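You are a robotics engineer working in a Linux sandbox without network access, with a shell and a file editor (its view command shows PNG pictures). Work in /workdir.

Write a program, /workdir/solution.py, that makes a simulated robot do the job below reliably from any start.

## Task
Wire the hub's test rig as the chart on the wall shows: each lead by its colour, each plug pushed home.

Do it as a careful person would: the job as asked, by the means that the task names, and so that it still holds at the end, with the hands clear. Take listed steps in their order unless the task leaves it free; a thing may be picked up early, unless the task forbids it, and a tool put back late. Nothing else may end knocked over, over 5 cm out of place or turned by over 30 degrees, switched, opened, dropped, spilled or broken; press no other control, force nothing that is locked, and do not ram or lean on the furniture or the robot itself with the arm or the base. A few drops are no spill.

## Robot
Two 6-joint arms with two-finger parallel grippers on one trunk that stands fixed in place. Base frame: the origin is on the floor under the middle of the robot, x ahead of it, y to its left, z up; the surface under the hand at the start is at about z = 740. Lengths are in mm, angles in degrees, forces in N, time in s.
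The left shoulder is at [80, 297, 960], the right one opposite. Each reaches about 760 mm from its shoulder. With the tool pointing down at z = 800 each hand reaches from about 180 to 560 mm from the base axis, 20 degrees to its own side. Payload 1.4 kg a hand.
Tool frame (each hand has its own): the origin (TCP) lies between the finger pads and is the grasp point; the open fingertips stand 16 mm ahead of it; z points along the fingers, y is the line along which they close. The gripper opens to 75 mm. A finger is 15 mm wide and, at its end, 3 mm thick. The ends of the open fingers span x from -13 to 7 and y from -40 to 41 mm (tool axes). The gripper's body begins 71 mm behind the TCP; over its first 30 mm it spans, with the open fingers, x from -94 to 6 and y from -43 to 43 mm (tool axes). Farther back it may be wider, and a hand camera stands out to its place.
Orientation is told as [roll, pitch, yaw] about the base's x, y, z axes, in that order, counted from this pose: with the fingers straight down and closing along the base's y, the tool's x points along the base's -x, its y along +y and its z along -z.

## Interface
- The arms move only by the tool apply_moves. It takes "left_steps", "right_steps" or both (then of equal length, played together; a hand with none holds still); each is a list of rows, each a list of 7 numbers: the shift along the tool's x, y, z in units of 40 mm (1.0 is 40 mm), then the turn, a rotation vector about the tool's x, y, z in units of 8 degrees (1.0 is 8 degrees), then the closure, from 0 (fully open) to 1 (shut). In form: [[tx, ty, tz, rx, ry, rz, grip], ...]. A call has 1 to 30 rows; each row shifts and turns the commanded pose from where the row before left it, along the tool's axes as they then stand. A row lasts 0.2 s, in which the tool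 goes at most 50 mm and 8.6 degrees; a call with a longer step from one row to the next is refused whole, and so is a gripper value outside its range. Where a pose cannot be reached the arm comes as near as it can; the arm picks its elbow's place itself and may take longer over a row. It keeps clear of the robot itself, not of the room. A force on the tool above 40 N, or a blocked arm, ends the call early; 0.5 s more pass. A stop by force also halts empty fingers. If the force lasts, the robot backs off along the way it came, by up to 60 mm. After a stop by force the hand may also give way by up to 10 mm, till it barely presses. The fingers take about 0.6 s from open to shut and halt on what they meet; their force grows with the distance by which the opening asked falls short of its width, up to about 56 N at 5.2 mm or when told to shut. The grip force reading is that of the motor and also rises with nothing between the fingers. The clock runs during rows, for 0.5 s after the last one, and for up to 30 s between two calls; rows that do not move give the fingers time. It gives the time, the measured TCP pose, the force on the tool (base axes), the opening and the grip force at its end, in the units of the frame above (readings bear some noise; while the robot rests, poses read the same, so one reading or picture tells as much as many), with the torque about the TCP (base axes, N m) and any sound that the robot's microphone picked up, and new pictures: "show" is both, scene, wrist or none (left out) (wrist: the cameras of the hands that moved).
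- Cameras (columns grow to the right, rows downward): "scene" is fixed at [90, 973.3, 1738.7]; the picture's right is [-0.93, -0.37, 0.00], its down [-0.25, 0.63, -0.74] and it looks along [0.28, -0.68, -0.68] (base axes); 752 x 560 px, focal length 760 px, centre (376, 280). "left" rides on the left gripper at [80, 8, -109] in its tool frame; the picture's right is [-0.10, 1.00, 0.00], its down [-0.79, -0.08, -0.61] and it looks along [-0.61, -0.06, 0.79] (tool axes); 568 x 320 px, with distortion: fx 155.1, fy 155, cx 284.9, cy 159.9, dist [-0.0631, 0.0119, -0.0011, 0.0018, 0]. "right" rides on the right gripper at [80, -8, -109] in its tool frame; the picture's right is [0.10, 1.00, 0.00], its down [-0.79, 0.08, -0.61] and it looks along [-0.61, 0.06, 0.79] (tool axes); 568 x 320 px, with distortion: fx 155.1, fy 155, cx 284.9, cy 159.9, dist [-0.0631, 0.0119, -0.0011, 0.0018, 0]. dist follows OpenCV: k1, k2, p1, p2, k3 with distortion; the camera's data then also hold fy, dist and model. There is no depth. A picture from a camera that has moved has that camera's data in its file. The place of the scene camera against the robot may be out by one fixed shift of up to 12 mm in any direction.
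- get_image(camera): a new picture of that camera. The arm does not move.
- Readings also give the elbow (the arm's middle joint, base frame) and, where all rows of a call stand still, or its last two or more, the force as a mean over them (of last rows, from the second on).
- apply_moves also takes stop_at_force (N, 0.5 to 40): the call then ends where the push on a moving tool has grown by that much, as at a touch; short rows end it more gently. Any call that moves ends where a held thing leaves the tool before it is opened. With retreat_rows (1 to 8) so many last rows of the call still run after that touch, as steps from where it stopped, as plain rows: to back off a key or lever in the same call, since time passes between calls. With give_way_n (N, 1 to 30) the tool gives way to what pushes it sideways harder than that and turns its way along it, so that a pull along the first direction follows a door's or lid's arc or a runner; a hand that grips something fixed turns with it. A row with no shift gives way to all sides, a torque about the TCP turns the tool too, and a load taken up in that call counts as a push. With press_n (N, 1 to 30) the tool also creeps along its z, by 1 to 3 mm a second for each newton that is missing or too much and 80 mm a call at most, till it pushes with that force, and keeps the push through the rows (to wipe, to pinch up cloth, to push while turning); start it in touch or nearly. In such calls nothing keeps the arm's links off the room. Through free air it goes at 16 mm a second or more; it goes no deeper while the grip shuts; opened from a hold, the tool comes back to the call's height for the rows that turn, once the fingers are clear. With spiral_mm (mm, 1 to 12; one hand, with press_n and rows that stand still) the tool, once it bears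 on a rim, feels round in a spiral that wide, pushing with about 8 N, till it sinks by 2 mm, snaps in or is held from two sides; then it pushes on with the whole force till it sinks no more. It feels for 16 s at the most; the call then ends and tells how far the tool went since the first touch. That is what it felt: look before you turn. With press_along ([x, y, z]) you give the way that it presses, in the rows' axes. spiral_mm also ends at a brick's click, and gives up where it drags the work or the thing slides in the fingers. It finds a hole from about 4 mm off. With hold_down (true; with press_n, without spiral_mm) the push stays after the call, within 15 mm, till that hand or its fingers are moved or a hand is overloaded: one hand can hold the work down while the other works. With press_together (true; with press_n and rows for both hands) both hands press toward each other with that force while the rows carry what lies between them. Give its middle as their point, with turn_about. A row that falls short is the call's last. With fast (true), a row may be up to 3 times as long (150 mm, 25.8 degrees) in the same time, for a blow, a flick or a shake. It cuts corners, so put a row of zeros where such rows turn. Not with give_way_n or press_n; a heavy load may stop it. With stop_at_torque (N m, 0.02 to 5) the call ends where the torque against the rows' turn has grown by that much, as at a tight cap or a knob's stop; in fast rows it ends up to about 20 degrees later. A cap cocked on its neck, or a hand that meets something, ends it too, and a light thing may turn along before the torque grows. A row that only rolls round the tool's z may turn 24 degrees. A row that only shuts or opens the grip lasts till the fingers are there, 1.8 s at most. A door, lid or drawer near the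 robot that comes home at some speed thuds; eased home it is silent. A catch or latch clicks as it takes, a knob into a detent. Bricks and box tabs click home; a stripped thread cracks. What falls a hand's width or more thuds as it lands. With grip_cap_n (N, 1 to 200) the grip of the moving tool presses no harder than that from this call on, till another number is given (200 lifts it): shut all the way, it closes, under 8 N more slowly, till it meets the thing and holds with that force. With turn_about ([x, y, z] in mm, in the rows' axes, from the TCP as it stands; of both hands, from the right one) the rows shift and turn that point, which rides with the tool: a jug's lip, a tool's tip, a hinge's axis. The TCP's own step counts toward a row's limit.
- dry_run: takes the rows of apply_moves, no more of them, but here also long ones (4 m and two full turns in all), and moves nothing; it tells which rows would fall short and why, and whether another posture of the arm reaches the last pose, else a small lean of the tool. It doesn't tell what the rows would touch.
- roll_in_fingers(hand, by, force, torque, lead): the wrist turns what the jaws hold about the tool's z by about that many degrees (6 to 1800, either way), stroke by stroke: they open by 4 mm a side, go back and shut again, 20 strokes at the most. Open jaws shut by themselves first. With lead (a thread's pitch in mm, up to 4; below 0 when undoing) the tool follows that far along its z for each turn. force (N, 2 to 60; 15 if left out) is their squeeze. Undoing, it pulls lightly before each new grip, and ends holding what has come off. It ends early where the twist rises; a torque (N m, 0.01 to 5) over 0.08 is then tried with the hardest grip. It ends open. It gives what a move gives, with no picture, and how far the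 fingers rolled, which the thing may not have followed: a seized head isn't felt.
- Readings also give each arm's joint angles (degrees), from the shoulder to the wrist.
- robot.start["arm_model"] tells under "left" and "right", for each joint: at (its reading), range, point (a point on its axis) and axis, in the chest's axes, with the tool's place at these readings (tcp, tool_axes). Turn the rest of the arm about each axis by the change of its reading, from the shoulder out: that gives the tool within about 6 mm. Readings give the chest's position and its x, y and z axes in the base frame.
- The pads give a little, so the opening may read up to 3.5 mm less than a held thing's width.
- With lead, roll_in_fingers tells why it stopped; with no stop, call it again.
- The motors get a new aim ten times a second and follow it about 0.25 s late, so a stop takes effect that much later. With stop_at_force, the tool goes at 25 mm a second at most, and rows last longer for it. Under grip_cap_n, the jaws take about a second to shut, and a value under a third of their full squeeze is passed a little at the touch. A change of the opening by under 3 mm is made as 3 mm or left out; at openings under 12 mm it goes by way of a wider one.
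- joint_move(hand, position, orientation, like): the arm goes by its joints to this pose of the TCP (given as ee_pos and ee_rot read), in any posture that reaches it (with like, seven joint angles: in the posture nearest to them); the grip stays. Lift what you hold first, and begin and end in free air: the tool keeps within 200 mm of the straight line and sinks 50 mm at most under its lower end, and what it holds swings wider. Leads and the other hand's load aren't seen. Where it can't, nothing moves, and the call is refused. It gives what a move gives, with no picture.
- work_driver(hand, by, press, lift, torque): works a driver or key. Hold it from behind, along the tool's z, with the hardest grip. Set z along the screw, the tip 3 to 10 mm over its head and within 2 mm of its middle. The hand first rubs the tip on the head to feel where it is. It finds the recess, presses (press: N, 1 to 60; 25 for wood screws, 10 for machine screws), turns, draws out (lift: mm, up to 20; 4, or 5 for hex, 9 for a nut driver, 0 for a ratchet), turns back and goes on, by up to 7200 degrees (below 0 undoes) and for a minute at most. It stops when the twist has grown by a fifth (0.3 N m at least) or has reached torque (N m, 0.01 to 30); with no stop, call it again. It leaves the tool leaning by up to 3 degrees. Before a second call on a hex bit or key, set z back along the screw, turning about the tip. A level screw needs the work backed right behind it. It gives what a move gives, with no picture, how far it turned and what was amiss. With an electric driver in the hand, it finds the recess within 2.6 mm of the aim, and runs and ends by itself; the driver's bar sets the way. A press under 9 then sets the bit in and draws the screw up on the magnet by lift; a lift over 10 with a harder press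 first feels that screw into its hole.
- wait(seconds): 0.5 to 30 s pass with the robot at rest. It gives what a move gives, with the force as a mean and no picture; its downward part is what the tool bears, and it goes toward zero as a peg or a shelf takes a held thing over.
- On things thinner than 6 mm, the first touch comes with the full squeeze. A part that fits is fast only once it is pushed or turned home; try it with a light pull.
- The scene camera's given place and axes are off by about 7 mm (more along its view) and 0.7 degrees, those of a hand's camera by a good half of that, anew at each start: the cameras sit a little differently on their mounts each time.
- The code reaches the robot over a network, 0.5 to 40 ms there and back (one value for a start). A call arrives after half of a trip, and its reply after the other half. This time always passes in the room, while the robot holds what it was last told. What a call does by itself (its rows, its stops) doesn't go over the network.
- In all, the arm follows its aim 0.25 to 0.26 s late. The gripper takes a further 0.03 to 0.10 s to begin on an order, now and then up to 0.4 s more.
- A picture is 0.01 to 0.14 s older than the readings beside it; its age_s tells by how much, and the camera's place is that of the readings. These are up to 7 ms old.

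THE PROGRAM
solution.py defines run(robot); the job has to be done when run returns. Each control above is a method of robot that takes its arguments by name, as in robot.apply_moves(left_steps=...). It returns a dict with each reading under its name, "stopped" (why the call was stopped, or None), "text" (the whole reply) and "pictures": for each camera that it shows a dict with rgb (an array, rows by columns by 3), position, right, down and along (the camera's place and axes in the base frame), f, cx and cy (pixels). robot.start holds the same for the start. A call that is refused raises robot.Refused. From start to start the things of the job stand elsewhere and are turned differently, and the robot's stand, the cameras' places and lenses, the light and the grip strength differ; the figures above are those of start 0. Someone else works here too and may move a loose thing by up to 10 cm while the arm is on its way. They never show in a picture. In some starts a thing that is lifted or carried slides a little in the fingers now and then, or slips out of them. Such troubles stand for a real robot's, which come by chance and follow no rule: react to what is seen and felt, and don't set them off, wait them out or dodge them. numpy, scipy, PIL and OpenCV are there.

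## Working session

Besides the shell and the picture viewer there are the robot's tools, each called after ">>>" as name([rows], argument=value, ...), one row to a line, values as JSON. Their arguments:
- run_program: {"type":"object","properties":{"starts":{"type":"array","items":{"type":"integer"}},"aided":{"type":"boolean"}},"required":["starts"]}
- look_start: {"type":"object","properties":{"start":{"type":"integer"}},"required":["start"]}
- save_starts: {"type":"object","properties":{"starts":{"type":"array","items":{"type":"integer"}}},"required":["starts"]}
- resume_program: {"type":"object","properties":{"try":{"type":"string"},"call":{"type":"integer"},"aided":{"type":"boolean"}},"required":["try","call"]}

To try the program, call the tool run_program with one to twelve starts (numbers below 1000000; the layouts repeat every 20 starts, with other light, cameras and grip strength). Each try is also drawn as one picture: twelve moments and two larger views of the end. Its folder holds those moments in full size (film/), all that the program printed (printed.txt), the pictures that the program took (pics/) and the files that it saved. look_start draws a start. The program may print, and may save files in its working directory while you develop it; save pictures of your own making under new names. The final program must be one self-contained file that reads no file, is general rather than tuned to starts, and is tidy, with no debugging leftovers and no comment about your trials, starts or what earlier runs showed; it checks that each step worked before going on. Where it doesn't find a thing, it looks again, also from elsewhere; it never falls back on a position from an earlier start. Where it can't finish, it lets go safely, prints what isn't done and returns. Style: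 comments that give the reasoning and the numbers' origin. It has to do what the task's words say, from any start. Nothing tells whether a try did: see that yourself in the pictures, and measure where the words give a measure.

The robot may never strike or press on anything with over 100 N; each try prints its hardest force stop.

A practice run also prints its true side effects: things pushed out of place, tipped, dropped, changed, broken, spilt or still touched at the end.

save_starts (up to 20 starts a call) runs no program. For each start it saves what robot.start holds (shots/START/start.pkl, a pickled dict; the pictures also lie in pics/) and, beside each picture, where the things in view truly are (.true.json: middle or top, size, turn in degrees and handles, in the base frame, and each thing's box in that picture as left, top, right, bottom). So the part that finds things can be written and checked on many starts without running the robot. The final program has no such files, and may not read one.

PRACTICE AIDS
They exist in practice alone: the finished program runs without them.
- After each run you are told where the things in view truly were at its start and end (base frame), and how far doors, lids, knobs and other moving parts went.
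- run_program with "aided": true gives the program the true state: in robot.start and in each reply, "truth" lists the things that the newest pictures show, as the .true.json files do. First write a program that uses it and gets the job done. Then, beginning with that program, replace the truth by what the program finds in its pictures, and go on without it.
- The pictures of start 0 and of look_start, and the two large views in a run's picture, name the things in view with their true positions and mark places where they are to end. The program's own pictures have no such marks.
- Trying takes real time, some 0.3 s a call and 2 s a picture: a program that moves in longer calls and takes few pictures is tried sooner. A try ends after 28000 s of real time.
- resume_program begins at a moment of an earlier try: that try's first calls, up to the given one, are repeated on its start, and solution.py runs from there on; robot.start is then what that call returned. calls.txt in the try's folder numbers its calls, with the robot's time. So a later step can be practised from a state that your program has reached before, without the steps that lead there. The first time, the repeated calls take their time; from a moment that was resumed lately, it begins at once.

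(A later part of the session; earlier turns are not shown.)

```bash
cd /workdir; cat src/45_bench.py; ls dev; ls src
```

```text
# ------------------------------------------------- finding plugs on the bench

MAP_X, MAP_Y = np.arange(-4.0, -300, -1), np.arange(50.0, -745, -1)   # the bench as a map, 1 mm to the pixel


def hand_mask(view):
    """Which pixels the hand hides: the fingers, and all beyond them up to the gripper's body."""
    mask = np.zeros(view.grey.shape, np.uint8)
    body = np.array([(x, y, z) for x in (-94, 8) for y in (-52, 52) for z in (-69, -90)], float)
    for piece in finger_pieces(view.gap, 4) + [body]:
        cv2.fillConvexPoly(mask, cv2.convexHull(view.project(carry(view.tool, piece)).astype(np.int32)), 1)
    return cv2.dilate(mask, np.ones((7, 7))).astype(np.float32)


def from_above(view):
    """A picture laid on the map, as the logarithm of each colour over the bench's own, and a weight for each pixel.

    Dividing by the bench takes out the light, the camera's colour cast and soft shadows.
    """
    X, Y = np.meshgrid(MAP_X, MAP_Y, indexing="ij")
    pixels = view.project(np.stack([X, Y, np.full_like(X, BENCH + 5)], -1))
    down, across = np.gradient(pixels, axis=0), np.gradient(pixels, axis=1)
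    sharpness = np.abs(down[..., 0] * across[..., 1] - down[..., 1] * across[..., 0])
    seen = view.inside(pixels, 3) & (view.sample(hand_mask(view), pixels) < 0.1) & (sharpness > 0.05)
    if seen.sum() < 2000:
        return np.zeros((*X.shape, 3), np.float32), np.zeros(X.shape, np.float32)
    image = np.log(view.sample(view.rgb, pixels) + 4)
    small, bench = image[::3, ::3], np.median(image[seen], 0)
    for shade, tint in ((0.5, 0.08), (0.2, 0.05), (0.1, 0.04)):
        off = small - bench
        plain = (seen[::3, ::3] & (np.abs(off.mean(2)) < shade) & (off.std(2) < tint)).astype(np.float32)[..., None]
        bench = (blur(small * plain, 5) + 0.01 * bench) / (blur(plain, 5)[..., None] + 0.01)
    edge = np.minimum(cv2.distanceTransform(seen.astype(np.uint8), cv2.DIST_L2, 3) / 15, 1)
    return image - cv2.resize(bench, X.shape[::-1]), (edge ** 2 * np.minimum(sharpness, 1.5) ** 3).astype(np.float32)


# The leads' colours as the map shows them (means over plug bodies).
COLOURS = {"orange": (0.21, -0.38, -1.27), "green": (-0.88, -0.08, -0.68), "red": (0.14, -1.0, -1.12),
           "purple": (-0.22, -0.70, 0.03), "blue": (-1.03, -0.44, 0.17)}


def ramp(value, none, full):
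    return np.clip((value - none) / (full - none), 0, 1)


def colour_share(image, spread, colour):
    """For each pixel of a map, how much of it (0 to 1) a lead of this colour covers.

    `spread` is how far the three colours lay apart in the pictures. A cord
    that only one of them shows there fades in the map, but stays clear in that.
    """
    image = blur(image, 0.8)
    light, blueness = image.mean(2), image[..., 2] - image[..., 0]
    if colour in COLOURS:
        tint, wanted = (np.exp(c) / np.exp(c).mean(-1, keepdims=True) - 1 for c in (image, np.array(COLOURS[colour])))
        along = tint @ wanted / np.linalg.norm(wanted)
        likeness = along / (np.linalg.norm(tint, axis=2) + 1e-6)
        return ramp(along / np.linalg.norm(wanted), 0.15, 0.75) * ramp(likeness, 0.94, 0.975)
    neutral = ramp(image.std(2), 0.13, 0.07)
    if colour == "black":
        return ramp(light, -0.45, -1.0) * neutral
    if colour == "white":   # brighter and a little warmer than the bench
        return ramp(light, -0.1, 0.15) * ramp(blueness, -0.01, -0.035) * neutral
    # Grey is as bright as the bench, and only 4 % bluer. So are the bench's edge and the rig's plate.
    neutral = cv2.erode(ramp(spread, 0.075, 0.05), np.ones((5, 5))) * (MAP_Y < 15) * (MAP_X[:, None] < -16)
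    return ramp(blur(blueness, 1), 0.008, 0.032) * ramp(light, -0.9, -0.6) * neutral


# A "place" is how a thing lies on the bench: x, y and heading.

def place_of(T):
    return np.array([T[0, 3], T[1, 3], heading(T)])


def behind(place, distance):
    angle = np.radians(place[2])
    return place - distance * np.array([np.cos(angle), np.sin(angle), 0])


def moved(place, before, after):
    """Where a place comes to if it is carried along with a thing that goes from `before` to each of `after`."""
    after = np.reshape(after, (-1, 3))
    spin = after[:, 2] - before[2]
    there = after[:, 0] + 1j * after[:, 1] + complex(*(place - before)[:2]) * np.exp(1j * np.radians(spin))
    return np.c_[there.real, there.imag, (place[2] + spin + 180) % 360 - 180]


def grid(*axes):
    return np.array(list(itertools.product(*axes)), float)


def on_map(places, points):
    """For each place, the map's pixels of these points (x, y) of the thing."""
    x, y, angle = np.reshape(places, (-1, 3)).T[..., None]
    sin, cos = np.sin(np.radians(angle)), np.cos(np.radians(angle))
    along, across = np.transpose(points)
    return np.stack([MAP_Y[0] - y - sin * along - cos * across, MAP_X[0] - x - cos * along + sin * across], -1)


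def mean_at(image, places, points):
    return View.sample(image, on_map(places, points)).mean(1)


def outline_score(share, plug, places):
    """How plug-like (1 at best) the map is at each place."""
    length, half = plug.body[0], plug.body[1] / 2
    front, rear = np.linspace(-2, -length / 2, 4), np.linspace(-length / 2, 2 - length, 4)
    across, cone = np.linspace(-1, 1, 5), -length - np.arange(2, 18, 3)
    groups = [(grid(front, across * (half - 1.5)), True, 1.5), (grid(rear, across * (half - 1.5)), True, 1.5),
              (grid(cone, [-1, 1]), True, 1.5), (grid([4, 7, 10, 13], across * half), False, 1.5)]   # the metal tip
    for side in (1, -1):
        groups += [(grid(np.r_[front, rear], side * (half + np.array([4, 6]))), False, 0.7),
                   (grid(cone[1:4] - 1, side * np.array([6.5, 8])), False, 0.5)]
    return 1 - sum(weight * np.abs(coloured - mean_at(share, places, points)) for points, coloured, weight in groups) / 3


def spot_plugs(share, kinds):
    """Plug-like places on a map of one colour, best first, as (score, place)."""
    thick = blur(share, 4) * (MAP_X[:, None] > MAP_X[-25])
    peaks = np.argwhere((thick > 0.5) & (thick == cv2.dilate(thick, np.ones((9, 9)))))
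    coarse = grid(np.arange(-10, 11, 2.5), np.arange(-10, 11, 2.5), np.arange(-180, 180, 10))
    coarse[:, :2] += 12.5 * np.c_[np.cos(np.radians(coarse[:, 2])), np.sin(np.radians(coarse[:, 2]))]
    fine = grid(*[np.linspace(-1, 1, 7)] * 3) * [2, 2, 7]
    spots = []
    for i, j in sorted(peaks, key=lambda p: -thick[p[0], p[1]])[:30]:
        for kind in kinds:
            best = np.array([MAP_X[i], MAP_Y[j], 0])
            for offsets in (coarse, fine, fine / 2):
                scores = outline_score(share, PLUGS[kind], best + offsets)
                best = best + offsets[scores.argmax()]
            if behind(best, 45)[0] < -12:   # or its cord would run into the rig
                spots.append((scores.max(), best))
    kept = []
    for score, place in sorted(spots, key=lambda spot: -spot[0]):
        if all(apart(behind(place, 12.5), behind(other, 12.5)) > 10 for _, other in kept):
            kept.append((score, place))
    return kept


def apart(a, b):
    return np.hypot(a[0] - b[0], a[1] - b[1])


def trace(share, place):
    """The places of a plug's cord at 38, 44, 50... mm behind its shoulder, as far as the map shows it."""
    cord, bends = [behind(place, 38)], grid([0], [0], np.arange(-24, 25, 3))
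    for k in range(26):
        shown = mean_at(share, cord[-1] + bends, grid([-5, -9, -13, -17], [0]))
        if k > 3 and shown.max() < 0.2:
            break
        cord.append(behind(cord[-1] + bends[np.argmax(shown - np.abs(bends[:, 2]) / 120)], 6))
    return cord


class Bench:
    """Pictures blended into one map, each counting most where it is sharpest."""

    def __init__(self):
        self.total = np.zeros((len(MAP_X), len(MAP_Y), 4), np.float32)
        self.weight = np.zeros(self.total.shape[:2], np.float32)
        self.shares = {}

    def add(self, views):
        for view in views:
            image, weight = from_above(view)
            self.total += np.dstack([image, blur(image, 0.8).var(2)]) * weight[..., None]
            self.weight += weight
        self.shares = {}
        return self

    def share(self, colour):
        if colour not in self.shares:
            mean = self.total / (self.weight[..., None] + 1e-9)
            self.shares[colour] = colour_share(mean[..., :3], np.sqrt(mean[..., 3]), colour).astype(np.float32)
        return self.shares[colour]

    def whole(self, colour):
        """The share of one colour, with the gaps closed where other cords cross it."""
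        others = np.max([self.share(other) for other in CHART if other not in (colour, "grey")], 0)
        closed = cv2.morphologyEx(self.share(colour), cv2.MORPH_CLOSE, np.ones((13, 13)))
        return np.maximum(self.share(colour), np.minimum(closed, 2 * cv2.dilate(others, np.ones((7, 7)))))

    def shows(self, places):
        return View.sample(self.weight, on_map(places, [(0, 0), (-40, 0)])).min() > 0.02

    def clutter(self, plugs):
        """How much of each pixel leads cover, but for these plugs and their cords; unseen ones count as a third."""
        others = {colour: self.share(colour).copy() for colour in CHART}
        for loose in plugs:
            for colour, share in others.items():
                half = 10 if colour == loose.colour else loose.plug.body[1] / 2 + 1
                body = on_map(loose.place, [(10, half), (10, -half), (-27, -half), (-40, -3), (-40, 3), (-27, half)])
                cv2.fillPoly(share, np.round(body).astype(np.int32), 0)
                cord = np.round(on_map(loose.cord, [(0, 0)])).astype(np.int32)
                cv2.polylines(share, [cord], False, 0, 11 if colour == loose.colour else 3)
        return np.where(self.weight < 1e-3, np.float32(0.3), np.max(list(others.values()), 0))


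def cord_length(colour):
    """The length of a lead's cord between the plugs, as measured on the maps."""
    return 358 if SOCKETS[CHART[colour][0]][1] == "wide" else 314


def bight(colour):
    """A map of how far (mm) each point lies within the bight that this lead makes once both its plugs are in.

    The cord starts 37 mm from the front and sinks 42 mm to the bench; the wider the span, the more pointed it lies.
    """
    left, right = (SOCKETS[name][0] for name in CHART[colour])
    half, cord = (right - left) / 2, cord_length(colour)
    across = (MAP_Y + left + half) / half
    across = np.abs(across) if left > 50 else np.maximum(-across, 0)   # the strip by the bench's end is of no use
    depth = 37 + 0.95 * np.sqrt((cord / 2) ** 2 - half ** 2 - 42 ** 2) * (1 - across ** np.clip(200 / half, 1.7, 4))
    inside = ((-MAP_X[:, None] < depth) & (across <= 1)).astype(np.uint8)
    return cv2.distanceTransform(inside, cv2.DIST_L2, 5) - cv2.distanceTransform(1 - inside, cv2.DIST_L2, 5)


def intrusion(bights, plug, places):
    """How far (mm) a plug at each place, or the fingers that take it, would reach into these bights."""
    beside = plug.body[1] / 2 + 12
    points = [(plug.tip[0], 0), (-13, beside), (-13, -beside), (-40, beside - 4), (-40, 4 - beside)]
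    return View.sample(bights, on_map(places, points)).max(1)


__pycache__
a.png
b.png
ba.pkl
ba.py
build.sh
core.py
data.py
dbg.py
dist.py
drv.py
entry.pkl
entry.py
exp.py
far.py
fitf.py
fitp.py
fitw.py
free.py
full.py
geo.py
gm.py
inh.py
insp.py
maps.pkl
maps.py
meas.py
mock.py
mont.py
mos.py
multi.py
pitch.py
plugs.py
pulls.py
pushes.py
reach.py
reach2.py
rec.py
sc0.png
sc12.png
sc16.png
sc4.png
sc8.png
seg.py
show.py
sid.py
sid2.py
smoke.py
story.py
t.py
t1.py
t2.py
tex.png
tex2.pkl
tries.py
when.py
05_debug.py
10_geometry.py
20_rig.py
30_arm.py
40_plugs.py
45_bench.py
50_hand.py
60_job.py
```

```bash
cd /workdir; cat dev/dbg.py; cat dev/story.py; ls runs | tail -30; grep -h "AGAIN" runs/02*/out.txt runs/019*/out.txt | head -40
```

```text
import pickle, numpy as np, time
np.set_printoptions(precision=2,suppress=True,linewidth=200)
R=None; out=None
def fmt(x):
    if isinstance(x,(float,np.floating)): return '%.2f'%x
    if isinstance(x,(list,tuple)): return '('+' '.join(map(fmt,x))+')'
    return str(x)
def log(*a):
    if out: print(R.n,*map(fmt,a),file=out,flush=True)
def odd(r): return [l for l in r['text'].split('\n') if not l.startswith(('left_','right_','chest','time','left j','right j','stops so'))]
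def dump(x): pickle.dump(x,R.f); R.f.flush()
def note(a,v,tag):
    dump(dict(n=R.n,tag=tag,side=a.side,T=v.T,tool=v.tool,fixed=v.fixed,marks=getattr(v,'landmarks',0),state=a.state.copy(),gap=v.gap,mount=a.mount(),rig=a.rig_pose(),q=a.angles(),truth=R.truth))
def truth(word):
    return [(t['name'].split()[1],t['centre'],t['yaw']+90,t.get('tilt')) for t in (R.truth or []) if word in t['name'] and 'plug' in t['name']]
class Recorder:
    def __init__(s,robot):
        s._r=robot; s.start=robot.start; s.Refused=robot.Refused; s.n=0; s.truth=robot.start.get('truth'); s.f=open('notes.pkl','wb')
    def __getattr__(s,name):
        def f(**kw):
            s.n+=1; r=getattr(s._r,name)(**kw)
            if r.get('truth'): s.truth=r['truth']
            return r
        return f
def record(robot):
    global R,out
    R=Recorder(robot); out=open('out.txt','w'); return R
def layout(robot):
    key=lambda s: np.r_[s['left_ee_pos'],s['right_ee_pos']]
    d=[np.linalg.norm(key(pickle.load(open(f'/workdir/shots/{k}/start.pkl','rb')))-key(robot.start)) for k in range(20)]
    log('layout',int(np.argmin(d)),min(d)); return int(np.argmin(d))
import sys,re
# story.py batch start... : one line for each step
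def short(x): return x.replace('computer','pc').replace('tester','t').replace('network','net').replace('supply','sup').replace(' ','')
for s in sys.argv[2:]:
    print('==',s); line=''
    for l in open(f'/workdir/runs/{sys.argv[1]}_start{s}/out.txt'):
        w=l.split()
        if len(w)<2: continue
        n,t=w[0],w[1]; r=l.split(None,2)[2].strip() if len(w)>2 else ''
        nums=lambda x: ','.join(str(round(float(a))) for a in x.split())
        if t=='SIGHT':
            if line: print(line)
            m=re.match(r'(.*?) \(\(\[(.*?)\]',r); k=r.split('truth')[0].count('['); line=f"{n} {short(m[1])}{'/'*(k-1)} ({nums(m[2])})"
        elif t=='GRASP':
            m=re.findall(r'-?[\d.]+',r); line+=f" {r[0].upper()}"+('' if (m[0],m[1])==('-13.20','40.00') and 'False' in r else f"[{float(m[0]):.0f}/{float(m[1]):.0f}{'r' if 'True' in r else ''}]")+(f" c{float(m[2]):.1f}" if float(m[2])>.5 else '')+('~' if 'askew' in r else '')
        elif t=='shut': line+=' HIGH' if 'False' in r else f" g{float(w[3]):.1f}"+(f'h{float(w[4]):.0f}' if float(w[4])>2 else '')
        elif t=='ROOM': line+=f" ROOM:{w[2]}{float(w[3]):.0f}"
        elif t=='touch': line+=' t'
        elif t=='probe': line+='p'
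        elif t=='push': line+='P'+('!' if 'snap' in r else '')
        elif t=='DONE': line+=f" DONE@{float(w[-1]):.0f}"
        elif t=='FAILED': line+=f" {'CAUGHT' if 'caught' in r else 'FAIL'}(g{float(w[-1]):.1f})"
        elif t=='ASIDE': line+=f" >({nums(re.search(r'\[(.*?)\]',r)[1])})"+('' if w[-2]=='True' else '^')+('' if w[-1]=='True' else '?')
        elif t=='halt': line+=f" <{n} {r[r.find("hand)")+6:][:22]}>" if 'reach' not in r else f' <{n} reach>'
        elif t=='PULL': line+=f'\n{n} PULL {short(r)}'
        elif t=='LIFT': line+=f'\n{n} LIFT {r}'
        elif t=='LAND': line+=f' LAND {r}'
        elif t=='last': line+='L'
        elif t=='END': line+=f' END {r}'
        elif t=='withdraw': line+=f' w{w[2]}'
        elif t=='NO': line+=' NOGRASP'
        elif t=='NOT': line+=f' | {n} NOTFOUND {w[3]}'
        elif t=='AGAIN': line+=f' | {n} AGAIN {r}'
        elif t=='INSPECT':
            m=re.match(r'(.*?) \[(.*?)\] \[(.*?)\]',r); e=sorted(map(float,m[2].split()))[-2:]
            if e and sum(e)/len(e)>.72: line+=f' | {n} GONE {m[1]}'
        elif t=='CAP' or 'Traceback' in l: line+=' '+t
    print(line)
020_start19
020_start2
020_start6
020_start7
020_start8
020_start9
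021_start0
021_start11
021_start13
021_start16
021_start17
021_start18
021_start19
021_start2
021_start6
021_start7
021_start8
021_start9
022_start20
022_start21
022_start23
022_start27
022_start28
022_start29
022_start30
022_start31
022_start32
022_start33
022_start36
022_start38
886 AGAIN supply 5 V True 8.50
922 AGAIN supply 5 V True 8.60
658 AGAIN supply 5 V True 8.50
602 AGAIN supply 5 V True 8.60
617 AGAIN hub 5 V True 8.30
625 AGAIN supply 5 V True 8.50
```

```bash
cd /workdir/dev; python3 story.py 022 20 21 23 27 28 29 30 31 32 33 36 38 | cut -c1-1500
```

```text
== 20
38 hub4/ (-87,-573,-1) ROOM:red4 R[-13/25] c1.1 g14.8 >(-99,-580,-1)
51 hub1/ (-69,-476,23) L g14.8 tpP! DONE@77
76 tC (-23,-524,-1)
80 hub4/ (-100,-572,-63) ROOM:red18 R[-13/25] c2.0 g14.7 >(-120,-579,-35)^
95 tC (-22,-529,-32) R HIGH
105 tC (-22,-529,-32) R c1.2 HIGH
115 tC (-22,-530,-32) R[-92/25] c1.4 g0.0 >(-39,-519,-32)
128 tC (-40,-520,-32) R g11.2 tp tpP! DONE@176
157 tA/ (-125,-405,-13) R g11.1 tp tpP! DONE@222
194 hub2 (-115,-361,37) L g14.8 tpP! DONE@252
222 hub4/ (-149,-535,113) R[-13/25r] c1.6~ g0.0h3
236 hub4/ (-142,-615,-93) R[-56/25r] c1.6 g2.2 >(-80,-629,-55)
251 hub4/ (-129,-557,125) R[-13/25r] c1.8~ g0.0h3
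265 hub4/ (-109,-639,-86) R[-13/25] c1.3 g14.7 >(-65,-665,-20)
278 hub4/ (-70,-670,-43)
280 LIFT (-164 25 True 0.76 [-181.32 -526.4   -82.52]) (27 27) g0.0 LAND ([-103.   -621.6   -26.59] [-110.   -582.5    -6.15]) [-247.79 -521.6   -30.28]
306 hub4/ (-107,-546,7) R g14.7 tpP! DONE@415
328 tB (-146,-583,-87) R[-13/25r] c1.2 g11.2 >(-110,-605,-55)
341 tB (-114,-606,-73) R[-13/25] c1.0~ g11.2 >(-80,-593,-20)
356 tB (-95,-603,-61) R~ g11.3 tp tp tpP! DONE@501
398 hub3/ (-120,-680,-24) R g14.7 t tpP! DONE@538
433 tD (-147,-694,-84) R[-56/25] c1.4 g0.3 >(-80,-641,-20)
450 tD (-119,-673,-66) R g11.1 tp tpP! DONE@594
482 netLAN/ (-103,-98,-20) L g12.7 t tpP! DONE@630
512 pcLAN (-119,-134,-71) L g12.8 tpP! DONE@656
533 sup5V/ (-29,-312,-17) ROOM:grey37 L[-13/25] c0.9 g8.6 >(-106,-326,-17)
548 pcUSB/ (-90,-214,-12) L g14.8 tpP! DONE@697
570 hubHOST (-98,-258,-47) L g11.2 t t t tpP! DONE@742
619 sup5V/ (-98,-319,-3) L g8.2 tpP! DONE@766
640 hub5V (-88,-351,-51) L g8.2 tpP! DONE@790
671 pc12V (-32,-29,-32)
675 LIFT (-164 25 False 1.93 [-174.06    8.06   72.61]) (25) g0.7 LAND ([-110. -138.    0.]) [-248.92 -184.89  -24.87]
701 pc12V/ (-81,-187,-5)
703 LIFT (-188 25 True 0.74 [-247.68 -209.1    84.68]) (27 24) g1.3 LAND ([-80.   -90.    -5.32] [ -76.91 -123.34   -4.8 ]) [-246.81 -109.39  -24.87]
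729 sup12V/ (-85,-116,-11) L g8.2 tpP! DONE@894
752 pc12V (-96,-66,53) L g8.5 t FAIL(g8.5) w6 >(-65,-96,0)^
774 pc12V (-65,-83,42) L g8.6 tpP! DONE@948 END 16 969.70
== 21
38 hub4/ (-69,-557,-13) ROOM:red32 R[-13/25] c1.0 g14.8 >(-120,-564,-13)
51 tA/ (-101,-425,2) ROOM:red19 R[-13/25] c1.0 g11.1 >(-127,-418,2)
64 hub1/ (-83,-472,-5) R g14.8 tpP! DONE@84
86 tC (-92,-515,-44) R g11.1 t t tpP! DONE@124
126 tA/ (-127,-418,5) R g11.1 tp tpP! DONE@156
156 hub2 (-105,-381,52) R g14.8 tpP! DONE@180
178 hub4/ (-117,-563,-9) R g14.8 tpP! DONE@205
199 tB (-100,-598,-51) R g11.1 tp tp tpP! DONE@251
246 hub3/ (-106,-661,20) R g14.8 tpP! DONE@276
268 tD (-108,-685,-72) R g11.1 tpP! DONE@304
293 netLAN/ (-147,-132,-38) L g12.9 tpP! DONE@332
316 pcLAN (-171,-164,-74) L g12.6 tpP! DONE@360
339 sup5V/ (-73,-315,-7) ROOM:grey15 L[-13/25] c0.9 g8.5 >(-106,-322,-7)
352 hubHOST/ (-37,-223,23) R g11.1 tp tpP! DONE@419
397 pcUSB (-56,-186,35) L g14.8 tpP! DONE@450
422 sup5V/ (-104,-321,-8) L g8.1 tpP! DONE@482
454 hub5V (-91,-354,-53) L g8.1 tpP! DONE@507
477 sup12V/ (-168,-56,-18)
481 LIFT (-80 10 False 1.24 [-236.95    8.15  -20.71]) (15 15) g2.2 LAND ([-114.62 -136.42    0.07] [-120.    -98.     -0.07]) [-202.74  -96.49  -30.57]
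507 sup12V/ (-68,-123,13) L g8.5 tpP! DONE@564
531 pc12V (-150,-51,91) L[-13/25] c1.0~ g8.5 >(-80,-96,20)
546 pc12V (-76,-92,40) L~ g8.5 tp tpPP!L DONE@630 END 16 650.30
== 23
38 tA/ (-99,-417,-7) ROOM:red15 R[-13/25] c1.0 g11.3 >(-113,-403,-7)
51 tC/ (-116,-498,-17) R g11.3 tpP! DONE@71
73 hub1 (-103,-452,50) R g14.7 tpP! DONE@97
96 tA/ (-114,-402,-2) R g11.3 t tpP! DONE@128
126 hub2 (-104,-370,52) R g14.7 tpP! DONE@153
148 hub4/ (-139,-564,-5) R g15.0 tpP! DONE@176
168 tB (-144,-612,-69) R g11.3 tp tpP! DONE@208
196 hub3/ (-44,-673,2) R g14.7 tpP! DONE@232
218 tD (-60,-688,-63) R g11.3 t tpP! DONE@268
252 netLAN/ (-107,-126,8) L g12.9 tpP! DONE@296
275 pcLAN (-84,-184,-45) L g12.9 tpP! DONE@321
298 sup5V/ (-83,-300,6) ROOM:grey19 L[-13/25] c1.0 g8.5 >(-113,-314,6)
311 hubHOST/ (-145,-234,-74) L g11.3 tpP! DONE@364
339 pcUSB (-10,-183,-60) NOGRASP
345 pcUSB (-10,-183,-60) L[-44/40] c1.5 HIGH
357 pcUSB (-18,-183,-60) L[-44/40] c1.6 HIGH
369 pcUSB (-18,-182,-56) L[-56/25] c1.5 g0.0 >(-80,-144,-20)
394 pcUSB (-188,-190,-118) L[-13/25r] c1.1 g15.0 >(-155,-132,-85)
407 pcUSB (-166,-133,-120) L[-13/25r] c1.0 g15.0 >(-110,-144,-85)
422 PULL hubHOSTTrue11.30 w6 w11 tpP! DONE@504
452 pcUSB (-193,-213,8) L[-13/25] c1.1 g15.0 >(-80,-179,8)
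465 pcUSB (-80,-183,-12) L g15.0 tpP! DONE@542
488 sup5V/ (-113,-315,15) L g8.3 tpP! DONE@568
511 hub5V (-91,-351,-55) L g8.5 tpP! DONE@595
547 pc12V (-60,-41,6)
549 LIFT (-176 25 False 0.67 [-231.08  -45.9   -54.26]) (27) g1.6 LAND ([-110. -138.    0.]) [-283.94 -119.55  -30.28]
589 pc12V (-119,-85,-8) L c0.7~ g0.0
603 sup12V/ (-119,-111,-20)
605 LIFT (-128 10 False 1.00 [-241.84 -100.2    21.54]) (22 20) g1.8 LAND ([-120.   -146.    -15.52] [-127.16  -95.96    5.64]) [-245.75 -147.29  -30.57]
641 pc12V (-115,-147,10) L c0.7~ g17.9
665 sup12V (-115,-146,7) L[-68/25] c1.3 g1.8 >(-135,-147,7)
678 sup12V/ (-117,-146,16) L[-44/25] c1.4 g1.8 >(-80,-196,16)^
691 sup12V/ (-83,-191,22)
693 LIFT (-152 25 False 0.74 [-220.52 -255.24   27.86]) (24 25) g0.2 LAND ([-140.   -154.      3.69] [-168.91  -80.48   32.63]) [-289.33 -172.3   -21.  ]
729 sup12V (-195,-172,-157) L[-13/25r] c1.6 g8.5 >(-95,-136,-85)
746 sup12V/ (-104,-103,66) L g8.3 tpP! DONE@858
769 pc12V (-137,-94,79) L g8.5 tpP! DONE@886 END 16 907.10
== 27
38 hub1/ (-30,-472,-21) R g14.8 tpP! DONE@57
62 tC (-45,-510,-30) R g11.2 t tpP! DONE@89
93 tA/ (-107,-403,-6) R g11.0 tpP! DONE@116
116 hub2 (-104,-358,55) R g14.8 tpP! DONE@141
138 hub4/ (-138,-554,20) R g14.8 tpP! DONE@168
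161 tB (-97,-616,-40) R g11.2 t t tp tpP! DONE@207
200 hub3/ (-108,-672,-60) R g14.8 tpP! DONE@234
223 tD (-155,-658,-83) R g11.2 t tpP! DONE@266
252 netLAN/ (-141,-107,-8) L g12.7 tpP! DONE@292
273 pcLAN (-159,-157,-71) L g12.9 tpP! DONE@318
296 sup5V/ (-112,-289,-29) ROOM:grey25 R[-13/25] c0.9 g8.6 >(-78,-366,-29)
310 hubHOST/ (-93,-229,44) R g11.2 tpP! DONE@371
334 pcUSB (-110,-186,55) L g14.8 tpP! DONE@403
370 hub5V (-99,-344,-34) R c0.8 g8.6 t tpP! DONE@448
400 sup5V (-125,-380,-110) R[-13/25r] c0.9~ g8.6 >(-95,-370,-55)
415 sup5V (-96,-378,-76) R[-13/25] c0.9 g8.4 >(-65,-344,-20)
428 sup5V (-58,-358,-41) R g8.6 tpPP!L DONE@520
457 sup12V/ (-117,-13,85)
459 LIFT (-176 25 False 0.68 [-186.73 -164.18   -1.83]) (27 27) g2.1 LAND ([-120.   -138.     10.47] [-112.44  -98.04  -10.47]) [-285.69 -103.55  -30.28]
485 sup12V/ (-121,-156,-11) L g8.6 tpP! DONE@588
519 pc12V (-116,-97,50) L g8.6 tpP! DONE@615 END 16 635.90
== 28
38 hub4/ (-95,-541,4) ROOM:red24 R[-13/25] c1.1 g14.8 >(-127,-555,4)
51 tA/ (-81,-435,-5) ROOM:red10 R[-13/25] c1.0 g14.8 >(-64,-283,-5)
68 tA/ (-82,-436,-22) ROOM:red42 R[-13/25] c1.0 g11.1 >(-71,-338,-22)
81 tC/ (-132,-485,33) R g11.1 tpP! DONE@105
103 hub1 (-158,-456,45) R g14.8 tpP! DONE@129
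124 tA/ (-68,-333,-11) R c0.9 g11.1h3 >(-80,-367,-11)
139 tA/ (-84,-367,-12) R g11.1 tpP! DONE@172
161 hub2 (-83,-273,63) R g14.8 tpP! DONE@200
189 hub4/ (-138,-508,128)
191 LIFT (-164 -5 False 0.80 [-215.96 -452.62  -25.8 ]) (6 27) g1.5 LAND ([-164.07 -598.47 -156.27] [-100.   -590.5     4.89]) [-236.61 -659.64  -32.  ]
221 hub4/ (-107,-658,-19) R g14.8 tpP! DONE@272
250 tB (-159,-570,-94) R[-13/25r] c1.1 g11.1 >(-125,-581,-55)
263 tB (-131,-584,-74) R g11.1 tp tpP! DONE@329
292 hub3/ (-86,-671,19) R g14.8 tpP! DONE@356
316 tD (-89,-691,-70) R g11.1 tp tpP! DONE@390
347 netLAN/ (-125,-129,-18) L g12.9 tpPPP!L DONE@430
378 pcLAN (-137,-158,-76) L g12.9 tpP! DONE@457
401 sup5V/ (-40,-310,-4) ROOM:grey32 L[-13/25] c1.0 g8.1 >(-113,-317,-4)
414 hubHOST/ (-36,-235,-7) L g11.1 t tpP! DONE@504
445 pcUSB (-31,-192,24) L g14.8 tpP! DONE@527
470 sup5V/ (-107,-308,12) L g8.5 tpP! DONE@556
492 hub5V (-89,-353,-53) L g8.5 tpP! DONE@585
519 sup12V/ (-31,-114,1) L[-44/25] c1.4 g1.1 >(-65,-208,1)^
532 sup12V/ (-62,-213,-4)
534 LIFT (-188 25 True 0.67 [-204.6  -130.87 -123.63]) (27 27) g0.4 LAND ([-100.   -218.     -3.63] [-77.26 -85.45  24.36]) [-241.38 -135.17  -21.  ]
564 sup12V/ (-123,-172,20)
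568 LIFT (-128 -5 False 1.17 [-207.51 -108.24    9.24]) (24 27) g1.1 LAND ([-130.9  -140.52   19.82] [-100.   -122.    -35.76]) [-213.97  -76.9   -32.  ]
596 sup12V/ (-106,-107,-7) L g8.5 tpP! DONE@692
618 pc12V (-140,-65,49) L g8.1 tpP! DONE@717 END 16 738.10
== 29
38 hub4/ (-95,-543,12) ROOM:red24 R[-13/25] c1.1 g14.8 >(-127,-557,12)
51 tA/ (-52,-424,-20) ROOM:red26 R[-13/25] c0.9 g14.8 >(-50,-303,-19)
68 tA/ (-52,-424,-20) ROOM:red50 R[-13/25] c1.0 g11.2 >(-64,-361,-20)
81 hub1/ (-72,-470,1) R g14.8 tpP! DONE@103
105 tC (-71,-514,-38) R g11.2 tpP! DONE@128
128 tA/ (-63,-360,-19) R g11.2 t tpP! DONE@158
155 hub2 (-58,-281,30) R g14.8 tpP! DONE@183
179 hub4/ (-125,-555,10) R g14.8 tpP! DONE@209
201 tB (-89,-589,-44) R g11.2 tpP! DONE@233
223 hub3/ (-136,-629,15) R g14.8 tpP! DONE@261
247 tD (-134,-665,-73) R g11.2 tpP! DONE@289
271 netLAN/ (-131,-130,22) L g12.8 tpP! DONE@318
293 pcLAN (-92,-175,-58) L c0.7 g13.2 tpPPP!L DONE@354
323 hub5V/ (-97,-334,-10)
329 hubHOST/ (-100,-205,-77) R[-68/40r] c1.3~ g0.4 >(-106,-186,-78)
346 hubHOST/ (-117,-217,-69) R[-13/-5] c1.1 g11.4 >(-110,-287,-20)
361 pcUSB/ (-80,-203,-72) L g14.8 t tpPP!L DONE@453
396 hubHOST (-138,-230,-65) R[-13/10] c1.0 g11.4 >(-80,-300,-20)
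409 hubHOST (-103,-290,-66) R[-13/25] c1.0 g11.2 >(-65,-332,-20)
422 hubHOST (-88,-309,-61) R[-13/25] c0.9 g11.2 >(-65,-272,-20)
435 hubHOST (-75,-277,-47) R g11.2 tpP! DONE@536
475 hub5V (-101,-338,-21) L c0.8 HIGH
499 hub5V (-103,-344,-9) L c0.9 g8.4 tpP! DONE@620
527 sup5V (-51,-363,-71) L[-44/25] c3.2 HIGH
539 sup5V (-52,-364,-76) L[-176/25] c3.4~ g0.8 >(-141,-339,-78)^
558 sup5V (-47,-375,-61) R[-44/25] c1.3 g1.6 >(-85,-364,-61)
573 sup5V (-102,-381,-90) L g8.4 tpP! DONE@712
605 pc12V (-107,-3,31)
607 LIFT (-176 25 True 0.65 [-238.05 -110.83   97.16]) (27) g1.0 LAND ([-140.   -146.     15.58]) [-294.49 -207.65  -30.28]
633 pc12V/ (-140,-172,-2)
635 LIFT (-128 -5 False 0.99 [-243.99 -227.44   11.62]) (19 23) g1.6 LAND ([-149.81 -114.8   -15.62] [-140.   -146.     15.62]) [-262.23 -143.2   -32.  ]
661 pc12V/ (-134,-168,-35) L g8.6 tpP! DONE@811
686 sup12V (-158,-195,-48) L g8.4 tpP! DONE@844 END 16 865.40
== 30
38 hub3/ (-46,-550,18) ROOM:red21 R c1.1 g11.2 >(-50,-644,18)
51 hub3/ (-54,-558,24) ROOM:red37 R[-13/25] c1.1 g14.8 >(-57,-607,24)
64 tA/ (-120,-419,0)
68 hub1/ (-97,-485,-22) R g14.8 t t tpP! DONE@98
103 tC (-114,-526,-54) R g11.2 tpP! DONE@125
126 tA/ (-121,-419,-2) R g11.2 <133 reach> t tpP! DONE@161
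160 hub2 (-118,-375,59) R g14.8 tpP! DONE@186
183 hub4/ (-121,-567,-1) R <188  the force on the tool> g16.7
194 hub4/ (-120,-568,-2) R c1.3 g14.8 t tpP! DONE@234
228 tB (-125,-614,-60) R g11.2 tp tpP! DONE@266
258 hub3/ (-58,-606,20) R g14.8 tpP! DONE@290
278 tD (-56,-651,-69) R HIGH
288 tD (-55,-651,-70) R c1.3 g11.2 tpP! DONE@329
310 netLAN/ (-155,-108,9) L[-13/10] c1.1 g13.0 >(-80,-38,9)
325 netLAN/ (-80,-37,5) L g12.8 tpP! DONE@381
356 pcLAN (-139,-160,-78) L g12.8 tp tpP! DONE@418
389 sup5V/ (-123,-298,-9) ROOM:grey5 L[-13/25] c1.0 g8.6 >(-127,-312,-9)
402 hubHOST/ (-104,-232,-1) L g11.2 tpP! DONE@458
427 pcUSB (-102,-186,49) L g14.8 t tpP! DONE@490
458 sup5V/ (-127,-312,-12) L g8.4 tpP! DONE@515
481 hub5V (-132,-353,-71) L g8.6 tpP! DONE@541
505 sup12V/ (-188,-59,-38)
509 LIFT (-80 -5 False 1.30 [-228.3    20.94  -36.54]) (15 27) g2.1 LAND ([-109.3  -138.17   -0.64] [-110.    -98.      0.64]) [-188.6   -98.88  -32.  ]
553 pc12V (-136,-42,59)
557 LIFT (-140 -5 False 0.91 [-238.33  -69.57  -43.1 ]) (27) g1.5 LAND ([-110. -138.    0.]) [-187.03  -65.65  -32.  ]
589 sup12V/ (-190,-106,-95) L[-13/25] c1.1 g1.9
603 pc12V (-109,-44,2)
607 LIFT (-104 -5 False 1.26 [-212.2   -36.11   -7.39]) (20) g1.9 LAND ([-110. -138.    0.]) [-211.81 -127.89  -32.  ]
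641 sup12V/ (-153,-153,-51) L g8.2 <648 reach> tpP! DONE@716
667 pc12V (-113,-148,55) L g8.6 tpP! DONE@744 END 16 764.40
== 31
38 hub4/ (-52,-551,2) ROOM:red11 R[-13/25] c1.0 g11.2 >(-50,-647,2)
51 hub4/ (-52,-551,2) ROOM:red42 R[-13/25] c1.2 g14.6 >(-50,-614,2)
64 tC/ (-125,-496,-16) R[-13/25] c1.1 g11.2 >(-65,-566,-16)
81 hub1/ (-79,-460,-13) R g14.6 t tpP! DONE@106
110 tC (-69,-569,-49) R g11.2 tpP! DONE@133
137 tA/ (-148,-499,-106)
139 LIFT (-152 25 False 0.72 [-157.28 -546.64   69.55]) (12 27) g0.0 LAND ([-179.22 -452.57 -106.11] [-170.   -350.5    93.55]) [-191.31 -506.11  -30.28]
169 hub2 (-90,-484,-3)
173 LIFT (-104 -5 False 1.21 [-193.81 -488.75    8.91]) (27) g1.2 LAND ([-100.  -374.5    0. ]) [-201.77 -384.53  -32.  ]
203 tA/ (-126,-444,-60)
205 LIFT (-152 -5 False 0.83 [-231.71 -420.74   47.92]) (27 27) g0.0 LAND ([-120.   -390.5   -72.39] [-111.47 -329.36   97.02]) [-217.53 -344.05  -32.  ]
244 tA (-134,-382,109) R[-13/10r] c1.5~ g0.0h5
257 tA/ (-130,-385,106) R[-13/10r] c2.5~ g5.9 >(-65,-418,85)^
284 tA (-57,-422,87) R[-44/25] c1.2~ g1.6 >(-127,-558,92)^
301 hub2/ (-120,-437,-3) R[-44/10] c1.3~ g0.9 >(-160,-435,-3)
316 hub2/ (-157,-436,-6) L[-13/10] c2.2 g14.9 >(-95,-380,-6)
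335 hub2/ (-93,-380,-2) R~ g14.6 tpPP!L DONE@438
364 tA (-113,-553,40) R~ g5.9 >(-95,-581,20)
379 tA (-101,-566,33) R~ g5.9 >(-65,-497,20)^
394 tA (-68,-491,59) R~ g12.4
406 tA (-74,-484,71) R c1.5~ g5.9 >(-65,-533,20)^
421 tA (-78,-511,70) R~ g5.9 >(-95,-581,20)^
436 tA (-95,-583,15) R~ g6.2h2 >(-95,-617,12)
453 PULL hub2True14.60 w6 tpP! DONE@605
484 hub4/ (-47,-620,-7) R g14.6 tpP! DONE@632
508 tB (-54,-651,-50) R g11.2 tp tpP! DONE@664
538 hub3/ (-76,-675,-14) R g14.6 t tpP! DONE@692
564 tD (-98,-690,-71) R g11.2 tp tp tpP! DONE@732
607 netLAN/ (-122,-103,1) L[-13/25] c1.1 g13.0 >(-65,-9,1)
620 netLAN/ (-63,-9,4) L g12.7 tpP! DONE@781
646 pcLAN (-102,-142,-55) L g12.7 tpP! DONE@806
669 sup5V/ (-60,-281,-12) ROOM:grey13 L[-13/25] c0.9 g8.4 >(-78,-369,-13)
682 sup5V/ (-60,-280,-4) ROOM:grey50 L[-13/25] c0.9 g8.4 >(-57,-343,-4)
695 hubHOST/ (-71,-220,3) R g11.2 tpP! DONE@864
720 pcUSB (-74,-176,41) L g14.6 tpP! DONE@894
743 sup5V/ (-59,-345,-16) L g8.4 tpP! DONE@918
764 hub5V (-79,-378,-53) L g8.7 t t FAIL(g8.7) w6 >(-80,-338,0)^
796 hub5V (-89,-354,-50) L g8.4 tpP! DONE@984
828 sup12V/ (-104,-35,-8)
830 LIFT (-104 -5 False 1.13 [-204.6    26.95   -6.24]) (21 20) g1.6 LAND ([-102.84 -136.26   -7.8 ] [-100.    -82.     -3.24]) [-202.29  -74.4   -32.  ]
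856 sup12V/ (-84,-98,-15) L g8.4 tpP! DONE@1038
878 pc12V (-121,-70,98) L[-13/25r] c1.2 g8.4 >(-95,-96,55)
891 pc12V (-101,-94,84) L[-13/25] c0.9 g8.4 >(-65,-96,20)
904 pc12V (-77,-86,66) L g8.1 tpP! DONE@1100
943 tA (-191,-489,36) R[-13/-5] c1.3 g5.9 >(-95,-629,20)^
956 tA (-88,-632,7) R g5.9 >(-65,-646,7)
969 tA (-65,-632,9) R g5.9 >(-65,-646,9)
986 tA (-94,-625,12) R g5.9 >(-110,-603,12)
999 tA (-111,-588,26) R c0.5 g5.9 >(-125,-629,20)^
1012 tA (-121,-636,-2) R[-13/25] c1.1 g5.9 >(-95,-662,-2)
1027 PULL hub2True14.60 w6 tpP! DONE@1260
1059 tA (-205,-521,6) R[-176/-5r] c1.8 g0.9 >(-203,-481,6)
1074 tA (-203,-516,-22) R[-176/-5r] c1.8~ g1.9 >(-206,-497,-23)
1089 tA (-202,-504,-23) R[-176/-5r] c1.8~ g1.6 >(-205,-484,-24)
1104 tA (-202,-493,-26) R[-176/-5r] c1.9~ g1.6 >(-205,-472,-26)
1119 tA (-202,-481,-25) R[-176/-5r] c1.8~ g1.9 >(-205,-461,-26)
1134 tA (-202,-471,-29) R[-152/10r] c1.7~ g1.9 >(-202,-450,-28)
1151 PULL hub2True14.60 w6 tpP! DONE@1403 END 15 1425.10
== 32
38 hub4/ (-96,-554,-5) ROOM:red14 R[-13/25] c1.0 g14.8 >(-113,-568,-5)
51 tA/ (-35,-417,6) ROOM:red19 R[-13/25] c0.9 g14.7 >(-50,-312,9)
64 tA/ (-35,-416,6) ROOM:red55 R[-13/25] c1.0 g11.1 >(-50,-346,6)
77 tC/ (-106,-435,11) R g11.1 tpP! DONE@97
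99 hub1 (-116,-395,65) R g14.8 tpP! DONE@123
122 tA/ (-49,-346,10) R g11.1 tpP! DONE@152
149 hub2 (-61,-313,24) R g14.7 tpP! DONE@176
171 hub4/ (-111,-569,-6) R g14.7 tpP! DONE@201
192 tB (-111,-603,-56) R g11.1 tpP! DONE@226
214 hub3/ (-135,-628,1) R g14.8 t tpP! DONE@256
242 tD (-144,-666,-76) R g11.1 tpP! DONE@286
269 netLAN/ (-90,-124,-3) L g12.7 tpP! DONE@315
292 pcLAN (-93,-163,-63) L g12.8 tpP! DONE@341
314 sup5V/ (-53,-242,-27) ROOM:grey54 L[-13/25] c0.9 g8.3 >(-85,-376,-27)
331 sup5V/ (-50,-237,5) ROOM:grey86 L[-13/25] c0.9 g8.3 >(-50,-342,5)
345 pcUSB/ (-136,-308,1) L c0.9 g14.8h4 >(-80,-238,1)
360 pcUSB/ (-73,-235,7)
364 sup5V/ (-25,-327,-42) ROOM:grey35 L c1.0 g8.3 >(-50,-355,-35)
382 pcUSB/ (-73,-235,6) L g14.7 tpP! DONE@466
406 hubHOST (-141,-379,-68) R[-13/25] c0.9 g11.1 >(-65,-272,-20)
419 hubHOST (-69,-281,-44) R g11.2 t tpP! DONE@516
447 sup5V/ (-50,-362,-55)
449 LIFT (-164 10 False 0.73 [-180.6  -267.81  -61.98]) (14 27) g1.7 LAND ([-106.74 -329.92   -5.54] [-100.   -357.      5.54]) [-261.75 -368.11  -26.31]
477 sup5V/ (-113,-329,-15) L~ g8.6 tpP! DONE@583
505 hub5V (-113,-371,-63) L g8.3 tpP! DONE@607
536 pc12V (-49,-30,-14)
540 LIFT (-44 25 False 3.88 [-91.38 -19.47 -10.78]) (5) g1.5 LAND ([-110. -138.    0.]) [-160.74 -138.67  -30.28]
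566 sup12V/ (-111,-138,-1) L g8.5 tpP! DONE@672
588 pc12V (-66,-141,37) L c1.4 g8.6 t FAIL(g8.5) w6 >(-65,-96,0)^
612 pc12V (-66,-82,39) L g8.3 tpP! DONE@724 <656  the force on the tool>P | 658 AGAIN supply 5 V True 8.50 END 16 759.10
== 33
38 hub4/ (-48,-566,-12) ROOM:red37 R[-13/25] c1.0 g14.8 >(-113,-573,-12)
51 tA/ (-43,-398,27) ROOM:red4 R[-13/25] c1.0 g14.8 >(-50,-306,29)
64 tA/ (-42,-397,31) ROOM:red43 R[-13/25] c0.9 g11.2 >(-50,-341,31)
77 hub1/ (-37,-467,-6) R g14.8 tpP! DONE@100
98 tC (-44,-508,-29) R g11.2 tp tpP! DONE@136
131 tA/ (-50,-338,32) R g11.1 tpP! DONE@163
154 hub2 (-60,-312,51) R g14.8 tpP! DONE@189
181 hub4/ (-106,-567,-2) R g14.8 tpP! DONE@222
205 tB (-79,-606,-45) R g11.2 tpP! DONE@248
229 hub3/ (-134,-638,9) R g14.8 tpP! DONE@274
251 tD (-139,-672,-76) R g11.2 tpP! DONE@300
273 netLAN/ (-98,-86,-3) L g11.1 >(-65,-16,-3)
286 netLAN/ (-66,-11,23) L g12.7 tpP! DONE@345
308 pcLAN (-73,-117,-79) L c0.8 g13.2 t tp tp tp tpPP!L DONE@415
377 hubHOST/ (-122,-228,-25) L g11.2 tpP! DONE@441
403 pcUSB (-33,-179,-14) L g14.8 tpP! DONE@469
426 sup5V/ (-133,-297,-2) L g8.3 tpP! DONE@497
452 hub5V (-139,-354,-74) L g8.3 tpP! DONE@525
480 sup12V/ (-140,-111,-89)
482 LIFT (-116 25 False 0.96 [-146.19 -148.66   87.63]) (10 23) g0.0 LAND ([-150.56 -159.26  -83.82] [-150.    -82.     83.82]) [-153.77 -196.37  -21.  ]
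508 sup12V/ (-137,-106,-87)
510 LIFT (-128 25 True 1.02 [-147.5  -160.37   89.57]) (10 21) g1.4 LAND ([-151.55 -162.86  -85.37] [-150.    -90.     85.37]) [-160.8  -210.72  -30.28]
542 pc12V/ (-175,-150,-13)
544 LIFT (-164 10 False 0.79 [-271.33 -205.54   47.77]) (5 25) g0.0 LAND ([-173.62  -77.29   26.44] [-110.   -138.    -26.44]) [-211.98 -180.68  -26.31]
576 pc12V/ (-176,-150,-14) L g8.5 t tpP! DONE@669
609 sup12V (-181,-223,-148) L[-13/25r] c3.2 g8.5 >(-185,-196,-85)^
624 sup12V (-200,-196,-146) L[-13/25r] c0.9 g8.5 >(-95,-136,-85)
637 sup12V (-90,-174,-104) L[-44/25r] c1.2 g1.7 >(-79,-125,-104)
650 sup12V (-75,-151,-102) L[-44/25r] c1.2 HIGH
660 sup12V (-75,-154,-102) L[-56/25r] c1.3~ g1.7 >(-77,-134,-104)
675 sup12V (-78,-148,-107) L[-68/25r] c1.4 HIGH
687 PULL pc12VTrue8.30 w6 tpP! DONE@806
719 sup12V (-254,-173,-164) L[-13/10r] c0.9 g8.5 >(-185,-160,-85)
732 sup12V (-190,-160,-104) L[-13/25r] c0.9 g8.7 >(-80,-220,-85)^
745 sup12V (-81,-216,-86) L g8.3 tpP! DONE@879 END 16 900.40
== 36
38 hub4/ (-106,-562,13)
42 hub1/ (-133,-471,19) R g14.8 tpP! DONE@64
69 tC (-120,-520,-58) R g11.2 t tpP! DONE@98
100 tA/ (-124,-411,-11) R g11.2 t tpP! DONE@128
127 hub2 (-118,-365,61) R g14.8 tpP! DONE@154
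150 hub4/ (-106,-562,13) R g14.8 tpP! DONE@182
174 tB (-104,-611,-55) R g11.2 t tpP! DONE@213
204 hub3/ (-40,-677,-20) R g14.8 tpP! DONE@240
227 tD (-68,-689,-65) R g11.2 tp tpP! DONE@278
264 netLAN/ (-185,-174,-5) L[-13/25] c0.9 g13.0 >(-80,-104,-5)
279 netLAN/ (-79,-106,-8) L g12.6 tp tpP! DONE@331
312 pcLAN (-178,-202,-98) L g12.6 tpP! DONE@360
336 sup5V/ (-42,-309,-16) ROOM:grey35 R[-13/25] c0.9 g8.6 >(-120,-316,-16)
352 pcUSB/ (-116,-206,26) L c0.9 HIGH
362 hubHOST/ (-106,-229,25) R g11.2 tpP! DONE@428
390 pcUSB (-115,-205,31) L c1.2 g14.8 tpP! DONE@460
418 sup5V/ (-109,-314,-55)
420 LIFT (-188 25 True 0.61 [-244.48 -222.71 -123.5 ]) (27 27) g0.4 LAND ([-124.33 -327.16  -10.73] [-110.   -349.     10.73]) [-283.77 -362.74  -30.28]
446 sup5V/ (-126,-354,-3) R g8.3 tpP! DONE@521
470 hub5V (-132,-402,-77) R[-13/25] c0.9 g8.6 >(-80,-344,-20)
483 hub5V (-92,-359,-62) R g8.3 tpP! DONE@565
508 sup12V/ (-176,-76,0) L[-13/25] c0.9 g8.3 >(-95,-134,0)
523 sup12V/ (-95,-133,1)
525 LIFT (-176 25 True 0.70 [-274.75 -151.19  100.5 ]) (27 27) g0.0 LAND ([ -98.06 -108.63    1.05] [-170.     6.    43.5]) [-278.73 -119.74  -30.28]
553 sup12V/ (-105,-91,7) L g8.6 tpP! DONE@643
576 pc12V (-141,-56,72) L g8.3 tpP! DONE@671 END 16 691.80
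== 38
38 hub1/ (-95,-474,22) L g14.8 tpP! DONE@63
64 tC (-64,-520,-2) R g11.2 tpP! DONE@93
89 tA/ (-124,-416,-35) R g11.2 tpP! DONE@127
113 hub2 (-104,-382,51) L c1.2 g14.8 tpPP!L DONE@166
150 tB (-108,-499,-3)
154 LIFT (-140 10 False 0.85 [-245.44 -484.35  -21.3 ]) (25) g1.6 LAND ([-110.  -582.5    0. ]) [-251.17 -575.44  -30.57]
180 hub4/ (-122,-539,4) R c0.6 g14.8 tpP! DONE@236
204 tB (-127,-601,-61) R g11.2 tpP! DONE@264
229 hub3/ (-103,-662,-18) R g14.8 tpP! DONE@290
253 tD (-126,-689,-78) R g11.2 tpP! DONE@317
276 netLAN/ (-94,-109,25) L g12.7 tpP! DONE@346
300 pcLAN (-77,-146,-53) L g12.7 tpP! DONE@370
322 hubHOST/ (-129,-250,14) L g11.2 tpP! DONE@393
342 pcUSB (-138,-202,65) L g14.8 tpP! DONE@418
364 sup5V/ (-138,-388,59)
366 LIFT (-176 25 True 0.66 [-240.88 -528.61  122.39]) (27 27) g1.6 LAND ([-108.64 -340.3     7.26] [-120.   -325.     -7.26]) [-280.4  -339.85  -30.28]
394 sup5V/ (-120,-306,0) L c0.7 g17.9
416 hub5V (-111,-311,-2) L g18.1
436 hub5V (-107,-313,1) L[-56/25] c1.3 g1.4 >(-80,-338,1)
455 sup5V/ (-107,-300,-1) L g8.6 tpP! DONE@551
478 hub5V (-87,-345,-47) L g8.3 tpP! DONE@578
503 sup12V/ (-74,-35,11)
505 LIFT (-128 25 False 0.99 [-200.23  -58.18   16.62]) (22 20) g1.0 LAND ([-110.   -138.     -0.97] [-108.8   -99.58    0.97]) [-236.43 -135.09  -21.  ]
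531 sup12V/ (-116,-144,6) L g8.3 tpP! DONE@635
557 pc12V (-112,-112,70) L g8.5 tpP! DONE@660 <600  the arm was blocked; >P | 602 AGAIN supply 5 V True 8.60 END 16 694.80
```

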